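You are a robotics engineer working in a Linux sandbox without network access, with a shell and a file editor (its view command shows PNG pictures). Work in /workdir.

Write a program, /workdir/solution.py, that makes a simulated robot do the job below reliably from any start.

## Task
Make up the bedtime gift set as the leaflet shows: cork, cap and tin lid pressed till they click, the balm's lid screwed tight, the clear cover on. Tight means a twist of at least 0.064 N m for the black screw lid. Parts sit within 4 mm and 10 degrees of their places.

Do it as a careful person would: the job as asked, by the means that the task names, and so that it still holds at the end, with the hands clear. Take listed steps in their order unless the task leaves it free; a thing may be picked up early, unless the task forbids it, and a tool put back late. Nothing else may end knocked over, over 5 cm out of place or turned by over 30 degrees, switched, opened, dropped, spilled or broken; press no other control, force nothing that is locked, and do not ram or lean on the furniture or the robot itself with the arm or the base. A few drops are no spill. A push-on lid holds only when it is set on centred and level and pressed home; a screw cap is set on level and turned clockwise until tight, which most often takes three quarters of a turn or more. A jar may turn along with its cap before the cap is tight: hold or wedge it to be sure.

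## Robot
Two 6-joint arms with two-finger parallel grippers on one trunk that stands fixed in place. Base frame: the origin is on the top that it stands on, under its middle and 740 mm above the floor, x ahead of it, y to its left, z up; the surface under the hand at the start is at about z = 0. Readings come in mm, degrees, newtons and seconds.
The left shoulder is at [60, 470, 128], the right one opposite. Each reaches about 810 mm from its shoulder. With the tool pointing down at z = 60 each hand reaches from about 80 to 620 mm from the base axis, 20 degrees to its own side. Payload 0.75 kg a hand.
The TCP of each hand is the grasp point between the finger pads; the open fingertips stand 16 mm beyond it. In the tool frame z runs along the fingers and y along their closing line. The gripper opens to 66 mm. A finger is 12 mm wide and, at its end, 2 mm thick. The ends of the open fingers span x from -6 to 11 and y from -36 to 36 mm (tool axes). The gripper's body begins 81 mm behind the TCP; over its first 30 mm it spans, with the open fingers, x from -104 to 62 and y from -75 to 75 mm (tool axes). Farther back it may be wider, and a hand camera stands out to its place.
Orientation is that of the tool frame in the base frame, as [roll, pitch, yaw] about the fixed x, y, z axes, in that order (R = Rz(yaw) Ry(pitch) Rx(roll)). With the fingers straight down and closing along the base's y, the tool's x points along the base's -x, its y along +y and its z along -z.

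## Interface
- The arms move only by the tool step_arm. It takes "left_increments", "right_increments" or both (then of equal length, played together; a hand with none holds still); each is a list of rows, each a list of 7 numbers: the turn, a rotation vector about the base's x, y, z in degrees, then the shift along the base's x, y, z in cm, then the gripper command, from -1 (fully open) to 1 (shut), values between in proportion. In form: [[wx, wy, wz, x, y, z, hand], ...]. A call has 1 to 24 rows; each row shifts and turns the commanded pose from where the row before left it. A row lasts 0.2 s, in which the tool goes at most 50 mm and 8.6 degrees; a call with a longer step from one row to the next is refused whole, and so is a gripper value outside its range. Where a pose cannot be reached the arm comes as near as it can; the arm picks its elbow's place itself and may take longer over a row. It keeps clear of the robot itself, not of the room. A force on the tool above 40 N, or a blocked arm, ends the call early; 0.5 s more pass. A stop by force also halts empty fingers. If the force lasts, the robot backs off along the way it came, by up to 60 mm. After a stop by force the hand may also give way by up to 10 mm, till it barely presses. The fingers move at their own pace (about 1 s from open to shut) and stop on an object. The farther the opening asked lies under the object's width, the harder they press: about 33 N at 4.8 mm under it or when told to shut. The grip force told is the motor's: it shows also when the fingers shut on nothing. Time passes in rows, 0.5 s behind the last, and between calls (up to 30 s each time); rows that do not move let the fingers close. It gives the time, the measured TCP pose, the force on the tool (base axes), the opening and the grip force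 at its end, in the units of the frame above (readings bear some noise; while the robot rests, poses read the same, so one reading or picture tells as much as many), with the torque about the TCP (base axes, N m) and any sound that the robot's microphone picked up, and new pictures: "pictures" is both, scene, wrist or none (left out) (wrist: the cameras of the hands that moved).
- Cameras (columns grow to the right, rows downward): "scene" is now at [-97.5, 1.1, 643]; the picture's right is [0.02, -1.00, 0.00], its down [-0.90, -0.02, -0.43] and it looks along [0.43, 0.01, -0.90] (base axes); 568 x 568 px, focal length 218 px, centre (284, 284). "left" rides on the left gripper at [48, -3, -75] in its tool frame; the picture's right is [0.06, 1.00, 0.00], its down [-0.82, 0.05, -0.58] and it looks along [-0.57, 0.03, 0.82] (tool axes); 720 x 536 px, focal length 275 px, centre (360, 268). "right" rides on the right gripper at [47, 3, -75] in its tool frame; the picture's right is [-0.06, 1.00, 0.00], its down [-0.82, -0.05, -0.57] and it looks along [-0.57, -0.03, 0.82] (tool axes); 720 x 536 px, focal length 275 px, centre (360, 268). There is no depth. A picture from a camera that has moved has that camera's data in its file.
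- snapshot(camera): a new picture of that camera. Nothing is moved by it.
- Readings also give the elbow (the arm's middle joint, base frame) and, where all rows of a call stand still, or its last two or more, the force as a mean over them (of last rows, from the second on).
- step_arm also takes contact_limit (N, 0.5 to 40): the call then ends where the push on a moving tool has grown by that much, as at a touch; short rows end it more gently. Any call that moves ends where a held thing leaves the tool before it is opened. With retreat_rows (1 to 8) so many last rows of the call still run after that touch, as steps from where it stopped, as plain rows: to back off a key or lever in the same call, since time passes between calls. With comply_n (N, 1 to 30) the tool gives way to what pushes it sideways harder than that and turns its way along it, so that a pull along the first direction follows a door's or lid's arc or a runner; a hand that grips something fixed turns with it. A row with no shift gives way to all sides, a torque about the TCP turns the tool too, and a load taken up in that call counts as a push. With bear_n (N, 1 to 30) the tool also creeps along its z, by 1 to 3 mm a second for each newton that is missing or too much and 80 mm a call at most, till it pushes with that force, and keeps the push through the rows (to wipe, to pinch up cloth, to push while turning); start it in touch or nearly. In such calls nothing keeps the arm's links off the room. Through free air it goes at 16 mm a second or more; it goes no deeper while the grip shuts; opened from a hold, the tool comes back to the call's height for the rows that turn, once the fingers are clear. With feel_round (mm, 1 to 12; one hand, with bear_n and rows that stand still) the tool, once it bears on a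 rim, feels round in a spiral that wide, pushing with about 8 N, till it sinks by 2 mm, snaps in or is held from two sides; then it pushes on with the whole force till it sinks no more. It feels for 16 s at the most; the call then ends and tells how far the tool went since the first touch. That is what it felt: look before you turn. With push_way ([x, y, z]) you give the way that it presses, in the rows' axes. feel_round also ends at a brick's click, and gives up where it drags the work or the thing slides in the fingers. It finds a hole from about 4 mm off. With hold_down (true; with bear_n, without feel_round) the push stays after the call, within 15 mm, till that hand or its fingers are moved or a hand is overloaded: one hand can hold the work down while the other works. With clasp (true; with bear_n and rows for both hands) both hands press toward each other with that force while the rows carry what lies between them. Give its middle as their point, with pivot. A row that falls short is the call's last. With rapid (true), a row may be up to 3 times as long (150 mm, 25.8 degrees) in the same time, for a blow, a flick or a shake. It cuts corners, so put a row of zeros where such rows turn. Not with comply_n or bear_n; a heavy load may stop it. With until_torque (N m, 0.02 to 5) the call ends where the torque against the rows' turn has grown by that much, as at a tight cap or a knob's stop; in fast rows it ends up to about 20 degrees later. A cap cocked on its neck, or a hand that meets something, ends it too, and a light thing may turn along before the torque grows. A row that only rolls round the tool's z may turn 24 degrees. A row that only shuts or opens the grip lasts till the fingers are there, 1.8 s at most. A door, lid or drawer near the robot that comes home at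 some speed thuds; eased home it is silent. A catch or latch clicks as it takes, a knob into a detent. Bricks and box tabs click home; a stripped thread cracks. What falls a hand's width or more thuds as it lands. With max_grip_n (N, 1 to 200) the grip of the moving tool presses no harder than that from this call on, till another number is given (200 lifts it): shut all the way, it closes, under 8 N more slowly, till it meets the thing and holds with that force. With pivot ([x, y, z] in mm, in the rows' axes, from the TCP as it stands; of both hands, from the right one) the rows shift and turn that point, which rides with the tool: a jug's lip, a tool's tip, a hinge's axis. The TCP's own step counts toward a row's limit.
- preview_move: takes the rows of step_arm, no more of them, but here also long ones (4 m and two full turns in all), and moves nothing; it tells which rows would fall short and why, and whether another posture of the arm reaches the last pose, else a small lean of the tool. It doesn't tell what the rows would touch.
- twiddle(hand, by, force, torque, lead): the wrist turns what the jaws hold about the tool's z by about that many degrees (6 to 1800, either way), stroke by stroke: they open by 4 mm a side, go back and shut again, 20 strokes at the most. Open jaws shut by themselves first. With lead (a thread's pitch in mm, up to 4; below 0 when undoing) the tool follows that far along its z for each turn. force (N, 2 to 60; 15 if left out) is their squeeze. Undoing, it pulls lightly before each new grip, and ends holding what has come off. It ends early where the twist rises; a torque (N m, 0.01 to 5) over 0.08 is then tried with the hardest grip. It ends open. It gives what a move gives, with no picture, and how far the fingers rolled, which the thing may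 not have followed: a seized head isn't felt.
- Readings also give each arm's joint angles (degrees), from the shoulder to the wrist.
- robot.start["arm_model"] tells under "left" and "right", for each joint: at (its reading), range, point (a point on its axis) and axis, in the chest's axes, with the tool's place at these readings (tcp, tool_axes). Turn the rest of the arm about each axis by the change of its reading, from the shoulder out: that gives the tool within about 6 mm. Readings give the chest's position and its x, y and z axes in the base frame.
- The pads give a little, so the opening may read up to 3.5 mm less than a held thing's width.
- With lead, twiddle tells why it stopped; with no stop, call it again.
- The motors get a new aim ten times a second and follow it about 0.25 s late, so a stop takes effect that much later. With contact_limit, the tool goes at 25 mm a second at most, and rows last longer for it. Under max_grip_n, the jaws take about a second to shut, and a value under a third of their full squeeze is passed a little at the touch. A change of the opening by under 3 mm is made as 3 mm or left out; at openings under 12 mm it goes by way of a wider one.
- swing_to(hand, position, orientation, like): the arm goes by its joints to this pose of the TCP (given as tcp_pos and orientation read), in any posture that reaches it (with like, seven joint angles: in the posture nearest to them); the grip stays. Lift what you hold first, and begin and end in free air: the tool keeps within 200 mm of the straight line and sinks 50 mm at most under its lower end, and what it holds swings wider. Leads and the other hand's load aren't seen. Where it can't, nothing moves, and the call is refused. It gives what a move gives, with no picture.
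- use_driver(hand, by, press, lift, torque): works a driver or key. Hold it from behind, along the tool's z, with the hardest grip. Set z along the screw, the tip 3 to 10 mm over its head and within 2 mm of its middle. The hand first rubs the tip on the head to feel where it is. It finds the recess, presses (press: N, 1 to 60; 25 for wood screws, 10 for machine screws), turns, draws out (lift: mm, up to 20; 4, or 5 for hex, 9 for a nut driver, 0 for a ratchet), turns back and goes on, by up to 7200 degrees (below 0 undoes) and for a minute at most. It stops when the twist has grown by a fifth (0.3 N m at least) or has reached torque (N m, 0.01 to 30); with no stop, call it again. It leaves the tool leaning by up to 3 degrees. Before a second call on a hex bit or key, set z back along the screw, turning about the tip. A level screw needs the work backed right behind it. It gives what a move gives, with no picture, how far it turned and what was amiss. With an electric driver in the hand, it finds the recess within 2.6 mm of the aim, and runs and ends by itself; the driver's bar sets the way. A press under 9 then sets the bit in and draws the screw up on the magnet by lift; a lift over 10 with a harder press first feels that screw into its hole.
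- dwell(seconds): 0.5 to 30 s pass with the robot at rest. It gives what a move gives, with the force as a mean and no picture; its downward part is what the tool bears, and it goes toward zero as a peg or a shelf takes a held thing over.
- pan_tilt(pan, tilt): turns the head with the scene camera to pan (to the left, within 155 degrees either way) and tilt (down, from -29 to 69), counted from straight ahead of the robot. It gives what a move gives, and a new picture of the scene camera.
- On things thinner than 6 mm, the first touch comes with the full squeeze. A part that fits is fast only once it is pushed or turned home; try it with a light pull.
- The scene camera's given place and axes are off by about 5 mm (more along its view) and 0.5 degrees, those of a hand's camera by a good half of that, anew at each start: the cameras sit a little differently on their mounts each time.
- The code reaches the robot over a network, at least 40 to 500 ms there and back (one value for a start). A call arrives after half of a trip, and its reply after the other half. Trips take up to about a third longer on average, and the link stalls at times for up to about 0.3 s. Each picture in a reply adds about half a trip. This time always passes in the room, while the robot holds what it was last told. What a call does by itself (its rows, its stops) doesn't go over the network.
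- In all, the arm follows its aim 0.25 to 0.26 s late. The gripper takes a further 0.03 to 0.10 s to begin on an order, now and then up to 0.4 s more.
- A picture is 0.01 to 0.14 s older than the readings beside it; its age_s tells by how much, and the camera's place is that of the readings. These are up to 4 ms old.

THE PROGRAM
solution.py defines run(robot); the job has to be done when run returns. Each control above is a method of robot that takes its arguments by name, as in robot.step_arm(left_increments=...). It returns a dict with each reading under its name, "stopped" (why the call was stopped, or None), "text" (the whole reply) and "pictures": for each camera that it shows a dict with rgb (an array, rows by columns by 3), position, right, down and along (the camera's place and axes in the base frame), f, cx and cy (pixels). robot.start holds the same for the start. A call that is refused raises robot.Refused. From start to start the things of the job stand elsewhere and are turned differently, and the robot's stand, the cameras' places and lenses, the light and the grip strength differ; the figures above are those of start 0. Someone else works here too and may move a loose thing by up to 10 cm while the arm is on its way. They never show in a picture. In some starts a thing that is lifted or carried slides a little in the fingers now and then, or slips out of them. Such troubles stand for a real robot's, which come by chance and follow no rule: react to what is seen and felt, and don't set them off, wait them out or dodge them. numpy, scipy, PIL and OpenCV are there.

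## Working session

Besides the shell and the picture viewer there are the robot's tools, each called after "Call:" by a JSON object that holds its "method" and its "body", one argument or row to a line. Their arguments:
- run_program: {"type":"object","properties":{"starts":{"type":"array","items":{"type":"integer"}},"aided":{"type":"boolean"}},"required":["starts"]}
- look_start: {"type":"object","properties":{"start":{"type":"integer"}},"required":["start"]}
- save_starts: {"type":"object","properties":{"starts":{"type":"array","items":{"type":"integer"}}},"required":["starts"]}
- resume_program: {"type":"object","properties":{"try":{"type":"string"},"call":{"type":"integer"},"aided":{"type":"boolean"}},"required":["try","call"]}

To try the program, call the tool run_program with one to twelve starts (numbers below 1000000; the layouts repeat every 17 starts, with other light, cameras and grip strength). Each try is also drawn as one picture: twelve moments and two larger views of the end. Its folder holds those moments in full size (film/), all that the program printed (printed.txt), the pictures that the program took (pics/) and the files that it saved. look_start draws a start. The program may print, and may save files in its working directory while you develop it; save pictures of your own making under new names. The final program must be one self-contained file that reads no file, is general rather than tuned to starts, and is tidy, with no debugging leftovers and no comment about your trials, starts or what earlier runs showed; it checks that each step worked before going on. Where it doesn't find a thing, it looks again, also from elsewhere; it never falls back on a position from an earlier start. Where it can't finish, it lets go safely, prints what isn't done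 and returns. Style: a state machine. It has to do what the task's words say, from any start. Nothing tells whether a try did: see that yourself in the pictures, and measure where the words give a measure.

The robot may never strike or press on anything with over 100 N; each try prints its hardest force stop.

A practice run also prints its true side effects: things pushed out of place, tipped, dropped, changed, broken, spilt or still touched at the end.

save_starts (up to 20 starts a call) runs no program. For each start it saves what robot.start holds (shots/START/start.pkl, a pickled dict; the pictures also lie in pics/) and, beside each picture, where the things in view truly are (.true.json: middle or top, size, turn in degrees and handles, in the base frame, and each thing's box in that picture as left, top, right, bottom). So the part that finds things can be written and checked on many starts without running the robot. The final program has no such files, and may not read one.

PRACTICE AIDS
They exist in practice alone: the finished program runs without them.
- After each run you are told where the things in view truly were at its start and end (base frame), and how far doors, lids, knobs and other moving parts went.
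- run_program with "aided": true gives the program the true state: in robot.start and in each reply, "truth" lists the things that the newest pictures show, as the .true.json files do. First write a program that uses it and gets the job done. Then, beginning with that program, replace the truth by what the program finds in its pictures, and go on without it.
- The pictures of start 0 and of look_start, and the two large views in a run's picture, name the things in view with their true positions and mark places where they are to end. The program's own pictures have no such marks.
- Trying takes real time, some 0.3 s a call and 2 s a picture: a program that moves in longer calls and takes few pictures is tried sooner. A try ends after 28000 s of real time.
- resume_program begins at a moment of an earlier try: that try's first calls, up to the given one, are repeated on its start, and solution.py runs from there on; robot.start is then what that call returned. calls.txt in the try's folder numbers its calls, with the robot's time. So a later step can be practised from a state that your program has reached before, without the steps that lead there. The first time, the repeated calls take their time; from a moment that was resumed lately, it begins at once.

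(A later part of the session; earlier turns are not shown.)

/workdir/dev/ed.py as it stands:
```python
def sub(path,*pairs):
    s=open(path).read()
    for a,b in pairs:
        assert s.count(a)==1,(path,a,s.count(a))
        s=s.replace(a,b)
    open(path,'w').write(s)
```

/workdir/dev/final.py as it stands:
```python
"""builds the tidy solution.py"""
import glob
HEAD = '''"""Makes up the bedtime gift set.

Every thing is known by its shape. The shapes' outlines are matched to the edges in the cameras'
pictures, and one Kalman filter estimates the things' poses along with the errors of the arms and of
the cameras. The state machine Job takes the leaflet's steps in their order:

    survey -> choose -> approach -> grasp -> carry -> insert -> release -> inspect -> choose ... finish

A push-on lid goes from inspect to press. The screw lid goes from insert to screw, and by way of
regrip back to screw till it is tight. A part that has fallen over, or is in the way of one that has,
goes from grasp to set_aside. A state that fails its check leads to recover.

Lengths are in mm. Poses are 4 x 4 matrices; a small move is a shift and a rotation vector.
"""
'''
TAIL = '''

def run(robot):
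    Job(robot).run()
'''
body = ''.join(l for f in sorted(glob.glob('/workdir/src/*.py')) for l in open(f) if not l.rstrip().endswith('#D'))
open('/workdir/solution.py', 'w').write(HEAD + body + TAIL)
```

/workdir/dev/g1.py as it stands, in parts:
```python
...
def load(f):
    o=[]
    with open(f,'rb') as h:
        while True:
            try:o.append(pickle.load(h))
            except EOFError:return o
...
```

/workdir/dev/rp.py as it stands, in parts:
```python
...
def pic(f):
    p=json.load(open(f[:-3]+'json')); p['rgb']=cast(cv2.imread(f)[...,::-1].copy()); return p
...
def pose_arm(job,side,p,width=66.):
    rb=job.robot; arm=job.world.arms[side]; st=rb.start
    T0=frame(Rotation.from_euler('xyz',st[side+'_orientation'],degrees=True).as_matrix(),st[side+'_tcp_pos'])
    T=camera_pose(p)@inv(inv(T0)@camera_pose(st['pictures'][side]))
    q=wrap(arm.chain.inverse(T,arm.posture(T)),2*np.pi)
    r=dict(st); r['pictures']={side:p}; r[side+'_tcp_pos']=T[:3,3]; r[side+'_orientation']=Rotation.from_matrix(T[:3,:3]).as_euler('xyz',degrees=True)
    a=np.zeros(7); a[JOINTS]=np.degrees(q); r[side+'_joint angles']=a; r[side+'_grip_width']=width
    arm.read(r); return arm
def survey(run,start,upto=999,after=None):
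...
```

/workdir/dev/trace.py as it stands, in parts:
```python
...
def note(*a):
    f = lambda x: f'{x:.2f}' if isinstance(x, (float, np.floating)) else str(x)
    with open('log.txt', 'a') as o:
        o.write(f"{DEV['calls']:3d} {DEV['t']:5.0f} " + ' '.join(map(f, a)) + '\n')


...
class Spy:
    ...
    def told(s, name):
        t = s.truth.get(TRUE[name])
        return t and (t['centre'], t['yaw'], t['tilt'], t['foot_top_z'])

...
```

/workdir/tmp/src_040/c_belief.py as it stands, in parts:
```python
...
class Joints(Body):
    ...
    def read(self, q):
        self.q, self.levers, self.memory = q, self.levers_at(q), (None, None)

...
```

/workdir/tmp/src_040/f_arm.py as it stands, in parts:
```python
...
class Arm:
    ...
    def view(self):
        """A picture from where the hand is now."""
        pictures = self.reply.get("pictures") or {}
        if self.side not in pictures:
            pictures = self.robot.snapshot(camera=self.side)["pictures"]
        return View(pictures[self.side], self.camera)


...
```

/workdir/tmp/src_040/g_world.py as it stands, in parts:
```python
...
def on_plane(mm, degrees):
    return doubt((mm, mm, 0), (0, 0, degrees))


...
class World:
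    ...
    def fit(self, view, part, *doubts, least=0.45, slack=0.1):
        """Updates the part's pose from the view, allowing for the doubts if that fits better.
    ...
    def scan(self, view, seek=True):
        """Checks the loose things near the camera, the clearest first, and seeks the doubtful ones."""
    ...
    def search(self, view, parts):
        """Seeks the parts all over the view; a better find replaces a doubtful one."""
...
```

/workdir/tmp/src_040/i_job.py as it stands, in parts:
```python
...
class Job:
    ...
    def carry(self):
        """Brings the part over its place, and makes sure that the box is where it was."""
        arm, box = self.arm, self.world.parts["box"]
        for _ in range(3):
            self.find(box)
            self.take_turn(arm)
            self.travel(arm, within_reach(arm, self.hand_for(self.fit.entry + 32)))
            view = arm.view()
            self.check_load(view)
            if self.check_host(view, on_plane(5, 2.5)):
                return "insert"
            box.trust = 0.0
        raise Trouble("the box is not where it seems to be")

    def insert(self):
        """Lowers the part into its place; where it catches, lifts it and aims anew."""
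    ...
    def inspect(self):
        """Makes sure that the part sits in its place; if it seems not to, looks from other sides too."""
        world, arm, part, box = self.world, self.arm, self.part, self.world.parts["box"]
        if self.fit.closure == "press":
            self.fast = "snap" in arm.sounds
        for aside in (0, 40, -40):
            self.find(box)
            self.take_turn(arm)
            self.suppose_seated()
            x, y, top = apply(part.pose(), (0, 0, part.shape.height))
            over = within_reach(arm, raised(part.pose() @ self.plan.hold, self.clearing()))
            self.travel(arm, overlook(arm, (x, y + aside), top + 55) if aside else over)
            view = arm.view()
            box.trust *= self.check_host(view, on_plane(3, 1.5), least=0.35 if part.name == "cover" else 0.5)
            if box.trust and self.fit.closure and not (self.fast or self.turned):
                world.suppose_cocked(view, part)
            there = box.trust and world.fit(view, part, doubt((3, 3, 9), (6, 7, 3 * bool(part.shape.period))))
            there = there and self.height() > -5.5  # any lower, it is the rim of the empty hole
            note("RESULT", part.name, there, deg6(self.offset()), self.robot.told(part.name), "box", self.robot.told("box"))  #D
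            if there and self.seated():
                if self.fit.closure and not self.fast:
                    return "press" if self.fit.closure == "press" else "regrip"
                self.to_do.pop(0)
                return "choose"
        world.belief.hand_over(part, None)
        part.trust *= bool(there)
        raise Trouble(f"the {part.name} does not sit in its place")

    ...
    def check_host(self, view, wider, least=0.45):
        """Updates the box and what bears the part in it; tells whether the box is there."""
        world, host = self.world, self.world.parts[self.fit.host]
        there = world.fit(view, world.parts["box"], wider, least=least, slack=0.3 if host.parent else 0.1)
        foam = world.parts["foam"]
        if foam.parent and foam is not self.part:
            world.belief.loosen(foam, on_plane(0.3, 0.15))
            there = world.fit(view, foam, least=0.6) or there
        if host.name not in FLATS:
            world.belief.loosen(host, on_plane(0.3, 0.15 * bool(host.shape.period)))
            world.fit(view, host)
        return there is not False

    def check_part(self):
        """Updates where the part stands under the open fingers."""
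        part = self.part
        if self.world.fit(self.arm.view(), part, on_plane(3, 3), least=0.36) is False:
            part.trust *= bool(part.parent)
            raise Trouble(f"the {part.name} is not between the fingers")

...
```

```bash
cd /workdir; grep -n "def match" -A62 src/e_view.py; grep -n "class Match" -A22 src/e_view.py; cat > dev/c162.py <<'E'
exec(open('/workdir/dev/rp.py').read())
run=sys.argv[1]
for s in map(int,sys.argv[2:]):
    fs=sorted(glob.glob(f'/workdir/runs/{run}_start{s}/pics/*_left.png'))
    P=[(int(os.path.basename(f)[:3]),f,json.load(open(f[:-3]+'json'))['position']) for f in fs]
    k=next(i for i,p in enumerate(P) if i and p[2][2]<200)
    job=survey(f'{run}_start{s}',s,P[k][0]-1); w=job.world; foam=w.parts['foam']
    def tf(world,view,part,m,extra,good,least):
        if part is foam: print('%d %s s%.2f m%.2f v%.2f %s'%(n,'ok' if good else 'NO',m.support,m.merit,m.seen,'wide' if np.any(extra) else ''),end=' | ')
    trace_fit=tf; print(s,end=': ')
    for i,(n,f,_) in enumerate(P[k:k+3]):
        arm=pose_arm(job,'left',pic(f),41.7); v=arm.view()
        if i==0: w.scan(v)
        else: w.fit(v,foam,on_plane(3,3),least=.36)
    trace_fit=lambda *a:None; print(flush=True)
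E
sleep 15; cd dev; (python3 c162.py 041 162 156 157 158 159 160 > ../tmp/o1.txt 2>&1 & python3 c162.py 041 163 161 164 165 166 170 > ../tmp/o2.txt 2>&1; wait); cat ../tmp/o1.txt ../tmp/o2.txt
```

```text
158:    def match(self, shape, expected, covariance, blockers):
159-        matches = [self.polish(shape, pose, expected, covariance, blockers)
160-                   for pose in self.candidates(shape, expected, covariance, blockers)]
161-        return max(matches, key=lambda m: m.merit, default=Match(expected))
162-
163-    def narrowed(self, shape, pose, covariance, within):
164-        """The covariance, given that the shape lies within so many pixels of the right place."""
165-        moves = self.trace(pose, shape.corners, shape.corners)[2].reshape(-1, 6)
166-        return np.linalg.inv(np.linalg.inv(covariance) + moves.T @ moves / len(moves) / within ** 2)
167-
168-    def tinted(self, colours):
169-        """1 where the picture has one of these colours."""
170-        hue, saturation, brightness = cv2.split(cv2.cvtColor(self.image * self.camera.gain, cv2.COLOR_RGB2HSV))
171-        brightness = np.minimum(brightness / 255, 1)
172-        masks = [((hue - h[0]) % 360 <= h[1] - h[0]) & (s[0] <= saturation) & (saturation <= s[1])
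173-                 & (v[0] <= brightness) & (brightness <= v[1])
174-                 for h, s, v in (COLOURS[colour] for colour in colours)]
175-        return np.float32(np.any(masks, axis=0))
176-
177-    def floor(self, height, step):
178-        """The points at that height, in the base frame, that every step-th pixel looks at."""
179-        eye = self.camera.pose()
180-        pixels = np.mgrid[:self.size[0]:step, :self.size[1]:step].reshape(2, -1).T
181-        rays = np.c_[(pixels - self.centre) / self.f, np.ones(len(pixels))] @ eye[:3, :3].T
182-        rays = rays[rays[:, 2] < -0.3]
183-        return eye[:3, 3] + rays * (height - eye[2, 3]) / rays[:, 2:]
184-
185-    def balance(self):
186-        """Sets the camera's gain by the colour of the table, which has to fill much of the picture."""
187-        spots = self.floor(0, 6)
188-        spots = spots[(np.abs(spots[:, :2] - (300, 0)) < (200, 550)).all(1)]
189-        pixels = self.project(apply(inv(self.camera.pose()), spots))
190-        wood = pixels[sample(self.tinted(["wood"]), pixels) > 0.5]
191-        if len(wood) > 0.1 * len(pixels):
192-            self.camera.gain = WOOD / np.median(sample(self.image, wood), axis=0)
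193-
194-    def sweep(self, shape, tints, spots, yaws, blockers):
195-        """The poses, of these spots and yaws, at which the shape's colours and lines show best."""
196-        base, core, lies = inv(self.camera.pose()), shape.core(), shape.lying is not None
197-        tint, least = self.tinted(tints[0]), tints[1]
198-
199-        def share(at, yaw):
200-            return sample(tint, self.project(apply(base, at[:, None] + apply(turn("z", yaw), core)))).mean(1)
201-
202-        shares = np.max([share(spots, yaw) for yaw in (range(0, 360, 20) if lies else [0])], axis=0)
203-        fitting = shares >= least
204-        fitting[fitting] = self.shown(base, spots[fitting] + core[-7:].mean(0), blockers)
205-        spots, shares = spots[fitting], shares[fitting]
206-        reach, found = max(35, 0.6 * shape.radius), []
207-        for middle in spots[distinct(spots, shares, reach, 60 if shape.radius < 50 else 12)]:
208-            near = spots[np.linalg.norm(spots - middle, axis=1) < reach]
209-            steps = np.float32((near - middle) @ base[:3, :3].T)[:, None]
210-            for yaw in yaws:
211-                pose = base @ upright(*middle, yaw)
212-                points, ways, seen = self.lines(shape, pose, blockers, most=70)
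213-                if seen > 0.2:
214-                    normals = self.trace(pose, points, ways)[1]
215-                    pixels = self.project(np.float32(apply(pose, points)) + steps)
216-                    scores = self.agreement(pixels, normals, 2).mean(1) * min(1, 0.4 + seen)
217-                    if lies:
218-                        scores[share(near, yaw) < least] = -np.inf
219-                    found.append((*near[scores.argmax()], yaw, scores.max()))
220-        found = np.reshape(found, (-1, 5))
23:class Match:
24-    """A pose of a shape in a camera's axes, and how the picture bears it out."""
25-
26-    def __init__(self, pose, seen=0.0, support=0.0, information=None, pull=None, surprise=0.0):
27-        self.pose = pose
28-        self.seen = seen  # the share of its lines that is in sight
29-        self.support = support  # the share of those that lies on edges of the picture
30-        self.information, self.pull = information, pull
31-        self.surprise = surprise  #D
32-        self.merit = support - 0.004 * surprise
33-
34-
35-class View:
36-    """One picture, with the camera that took it."""
37-
38-    def __init__(self, picture, camera):
39-        self.camera = camera
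40-        self.rgb = picture["rgb"]
41-        self.f = picture["f"]
42-        self.centre = np.array([picture["cx"], picture["cy"]]) - 0.5
43-        self.size = np.array(self.rgb.shape[1::-1])
44-        self.image = cv2.GaussianBlur(self.rgb.astype(np.float32), (0, 0), 0.6)
45-        tone = np.log(cv2.GaussianBlur(self.image, (0, 0), 0.6) + 25)
162: 19 ok s0.86 m0.85 v0.54  | 20 NO s0.13 m0.10 v0.42  | 22 NO s0.10 m0.09 v0.33  | 
156: 18 ok s0.79 m0.78 v0.53  | 20 ok s0.72 m0.72 v0.42  | 21 ok s0.67 m0.65 v0.28  | 
157: 19 ok s0.76 m0.75 v0.51  | 21 ok s0.71 m0.70 v0.36  | 22 ok s0.63 m0.57 v0.25  | 
158: 19 ok s0.82 m0.82 v0.51  | 21 ok s0.73 m0.73 v0.41  | 22 ok s0.67 m0.66 v0.27  | 
159: 19 ok s0.82 m0.82 v0.51  | 20 ok s0.72 m0.72 v0.38  | 22 ok s0.68 m0.67 v0.26  | 
160: 19 ok s0.88 m0.85 v0.52  | 21 ok s0.77 m0.76 v0.39  | 22 ok s0.72 m0.71 v0.25  | 
163: 19 ok s0.86 m0.84 v0.56  | 21 NO s0.23 m0.15 v0.43  | 22 NO s0.25 m0.23 v0.34  | 
161: 19 ok s0.77 m0.77 v0.55  | 21 ok s0.69 m0.69 v0.43  | 22 ok s0.65 m0.64 v0.29  | 
164: 25 ok s0.83 m0.82 v0.55  | 27 ok s0.73 m0.73 v0.42  | 29 ok s0.69 m0.69 v0.28  | 
165: 18 ok s0.89 m0.88 v0.51  | 20 ok s0.79 m0.78 v0.41  | 21 ok s0.70 m0.69 v0.27  | 
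166: 19 ok s0.83 m0.82 v0.50  | 20 ok s0.81 m0.80 v0.35  | 22 ok s0.70 m0.69 v0.25  | 
170: 19 ok s0.77 m0.74 v0.47  | 21 ok s0.73 m0.72 v0.37  | 22 ok s0.71 m0.71 v0.23  | 
```

```bash
cd /workdir && python3 - <<'E'
import glob,re,collections,numpy as np
D=collections.defaultdict(list)
for f in sorted(glob.glob('runs/0[1-3]*/log.txt')):
    run=int(f.split('/')[1][:3])
    if run<23: continue
    L=open(f).read().splitlines(); state=None; closed=False
    for i,l in enumerate(L):
        m=re.search(r'STATE (\w+) (.*)',l)
        if m: state=m[1]; closed=False; first=True; continue
        if ' closed ' in l: closed=True
        m=re.search(r'fit (.+?) (ok|BAD) s([\d.]+) v([\d.]+)',l)
        if m and state in('grasp','regrip') and not closed:
            nxt=L[i+1] if i+1<len(L) else ''
            if 'close in' in nxt or 'grip err' in nxt or 'TROUBLE' in nxt:
                D[state,m[1],'over' if 'close in' in nxt else 'round' if 'grip err' in nxt else 'trouble'].append((m[2]=='ok',float(m[3]),float(m[4]),f.split('/')[1]))
for k in sorted(D):
    a=D[k]; ok=[x for x in a if x[0]]; bad=[x for x in a if not x[0]]
    print(k,len(a),('ok s>=%.2f v>=%.2f'%(min(x[1] for x in ok),min(x[2] for x in ok))) if ok else '','BAD',[(x[1],x[2],x[3][:3]+x[3][9:]) for x in bad][:7])
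E
```

```text
('grasp', 'balm jar', 'over') 21 ok s>=0.84 v>=1.00 BAD []
('grasp', 'balm jar', 'round') 70 ok s>=0.37 v>=0.36 BAD []
('grasp', 'balm jar', 'trouble') 3  BAD [(0.29, 0.82, '02311'), (0.35, 1.0, '0232'), (0.34, 1.0, '0235')]
('grasp', 'candle tin', 'over') 24 ok s>=0.50 v>=1.00 BAD []
('grasp', 'candle tin', 'round') 92 ok s>=0.38 v>=0.89 BAD []
('grasp', 'candle tin', 'trouble') 1  BAD [(0.32, 1.0, '02310')]
('grasp', 'cork', 'over') 30 ok s>=0.61 v>=0.89 BAD []
('grasp', 'cork', 'round') 30 ok s>=0.61 v>=0.88 BAD []
('grasp', 'cover', 'over') 20 ok s>=0.65 v>=0.43 BAD []
('grasp', 'cover', 'round') 36 ok s>=0.62 v>=0.36 BAD []
('grasp', 'foam', 'over') 24 ok s>=0.68 v>=0.33 BAD []
('grasp', 'foam', 'round') 36 ok s>=0.63 v>=0.22 BAD []
('grasp', 'green roll-on', 'over') 22 ok s>=0.54 v>=1.00 BAD []
('grasp', 'green roll-on', 'round') 70 ok s>=0.49 v>=0.43 BAD []
('grasp', 'green roll-on', 'trouble') 1  BAD [(0.35, 1.0, '02310')]
('grasp', 'mist bottle', 'over') 24 ok s>=0.54 v>=1.00 BAD []
('grasp', 'mist bottle', 'round') 61 ok s>=0.38 v>=0.65 BAD []
('grasp', 'mist bottle', 'trouble') 1  BAD [(0.36, 1.0, '0254')]
('grasp', 'purple roll-on', 'over') 21 ok s>=0.52 v>=1.00 BAD []
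('grasp', 'purple roll-on', 'round') 59 ok s>=0.39 v>=0.77 BAD []
('grasp', 'salts jar', 'over') 24 ok s>=0.87 v>=1.00 BAD []
('grasp', 'salts jar', 'round') 55 ok s>=0.73 v>=0.93 BAD []
('grasp', 'screw lid', 'over') 26 ok s>=0.51 v>=0.94 BAD []
('grasp', 'screw lid', 'round') 27 ok s>=0.43 v>=0.93 BAD []
('grasp', 'spray cap', 'over') 26 ok s>=0.76 v>=0.83 BAD []
('grasp', 'spray cap', 'round') 27 ok s>=0.72 v>=0.79 BAD []
('grasp', 'spray cap', 'trouble') 1  BAD [(0.11, 1.0, '033536')]
('grasp', 'tea caddy', 'over') 21 ok s>=0.61 v>=1.00 BAD []
('grasp', 'tea caddy', 'round') 106 ok s>=0.40 v>=0.42 BAD []
('grasp', 'tea caddy', 'trouble') 3  BAD [(0.33, 1.0, '0234'), (0.19, 0.94, '0259'), (0.2, 0.96, '0259')]
('grasp', 'tin lid', 'over') 25 ok s>=0.71 v>=1.00 BAD []
('grasp', 'tin lid', 'round') 28 ok s>=0.56 v>=0.93 BAD []
('grasp', 'tin lid', 'trouble') 1  BAD [(0.06, 1.0, '033530')]
('regrip', 'screw lid', 'over') 38 ok s>=0.47 v>=0.80 BAD []
('regrip', 'screw lid', 'round') 38 ok s>=0.45 v>=0.81 BAD []
```

```bash
cd /workdir && python3 - <<'E'
import glob,re,collections,numpy as np
D=collections.defaultdict(list)
for f in sorted(glob.glob('runs/0[1-3]*/log.txt')):
    if int(f.split('/')[1][:3])<23: continue
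    L=open(f).read().splitlines(); state=None
    for i,l in enumerate(L):
        m=re.search(r'STATE (\w+) (.*)',l)
        if m: state,part=m[1],m[2]; continue
        m=re.search(r'fit box (ok|BAD) s([\d.]+) v([\d.]+)',l)
        if m and state in('carry','inspect'):
            n=re.search(r'fit foam (ok|BAD) s([\d.]+) v([\d.]+)',L[i+1]) if i+1<len(L) else None
            if part!='foam' and not n: continue
            D[state,'foam' if part=='foam' else 'cover' if part=='cover' else 'goods'].append((m[1]=='ok' or bool(n and n[1]=='ok' and part!='foam'),m.groups(),n and n.groups(),part,f.split('/')[1]))
for k in sorted(D):
    a=D[k]; bad=[x[1:] for x in a if not x[0]]
    print(k,len(a),'box seen min %.2f'%min(float(x[1][2]) for x in a),'unconfirmed',len(bad),bad[:6])
E
```

```text
('carry', 'cover') 15 box seen min 0.34 unconfirmed 0 []
('carry', 'goods') 305 box seen min 0.20 unconfirmed 0 []
('inspect', 'cover') 23 box seen min 0.45 unconfirmed 0 []
('inspect', 'foam') 37 box seen min 0.34 unconfirmed 2 [(('BAD', '0.43', '0.36'), ('ok', '0.82', '0.41'), 'foam', '023_start0'), (('BAD', '0.42', '0.34'), ('ok', '0.85', '0.35'), 'foam', '023_start2')]
('inspect', 'goods') 484 box seen min 0.27 unconfirmed 0 []
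```

```bash
cd /workdir && python3 - <<'E'
import sys; sys.path.insert(0,'dev')
from ed import sub
sub('src/i_job.py',
('''        if self.world.fit(self.arm.view(), part, on_plane(3, 3), least=0.36) is False:''',
 '''        if not self.world.fit(self.arm.view(), part, on_plane(3, 3), least=0.36):'''),
('''            if self.check_host(view, on_plane(5, 2.5)):
''','''            there = self.check_host(view, on_plane(5, 2.5))
            if there or (there is None and self.part.name == "foam"):  # the foam hides the box
'''),
('''            box.trust *= self.check_host(view, on_plane(3, 1.5), least=0.35 if part.name == "cover" else 0.5)
''','''            if self.check_host(view, on_plane(3, 1.5), least=0.35 if part.name == "cover" else 0.5) is False:
                box.trust = 0.0
'''),
('''        """Updates the box and what bears the part in it; tells whether the box is there."""''',
 '''        """Updates the box and what bears the part in it; tells whether the box is there, or None if unsure."""'''),
('''        return there is not False
''','''        return there
'''))
E
grep -n "check_host" src/*.py | cut -c1-140; ./build.sh dev/trace.py dev/main.py && (for n in 162 163; do python3 dev/fake.py $n 2>&1 | tail -2 & done; wait) && python3 dev/final.py && cp solution.py tmp/final_042.py && rm -rf tmp/src_042 && cp -r src tmp/src_042 && diff tmp/final_040.py solution.py; awk 'length>120' solution.py | wc -l; grep -c "note(\|trace_\|#D\|truth\|told(" solution.py; python3 -c "exec(open('/workdir/solution.py').read()); print('loads')"
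```

```text
src/i_job.py:143:            there = self.check_host(view, on_plane(5, 2.5))
src/i_job.py:163:            self.check_host(view, on_plane(2, 1))
src/i_job.py:205:        self.check_host(view, on_plane(3, 1.5))
src/i_job.py:237:            if self.check_host(view, on_plane(3, 1.5), least=0.35 if part.name == "cover" else 0.5) is False:
src/i_job.py:360:    def check_host(self, view, wider, least=0.45):
src/i_job.py:470:                self.check_host(view, on_plane(2, 1))
The gift set is made up.
163 sim 634 cpu 17 calls 292
The gift set is made up.
162 sim 625 cpu 19 calls 293
1694c1694,1695
<             if self.check_host(view, on_plane(5, 2.5)):
---
>             there = self.check_host(view, on_plane(5, 2.5))
>             if there or (there is None and self.part.name == "foam"):  # the foam hides the box
1782c1783,1784
<             box.trust *= self.check_host(view, on_plane(3, 1.5), least=0.35 if part.name == "cover" else 0.5)
---
>             if self.check_host(view, on_plane(3, 1.5), least=0.35 if part.name == "cover" else 0.5) is False:
>                 box.trust = 0.0
1901c1903
<         """Updates the box and what bears the part in it; tells whether the box is there."""
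---
>         """Updates the box and what bears the part in it; tells whether the box is there, or None if unsure."""
1911c1913
<         return there is not False
---
>         return there
1916c1918
<         if self.world.fit(self.arm.view(), part, on_plane(3, 3), least=0.36) is False:
---
>         if not self.world.fit(self.arm.view(), part, on_plane(3, 3), least=0.36):
0
0
loads
```

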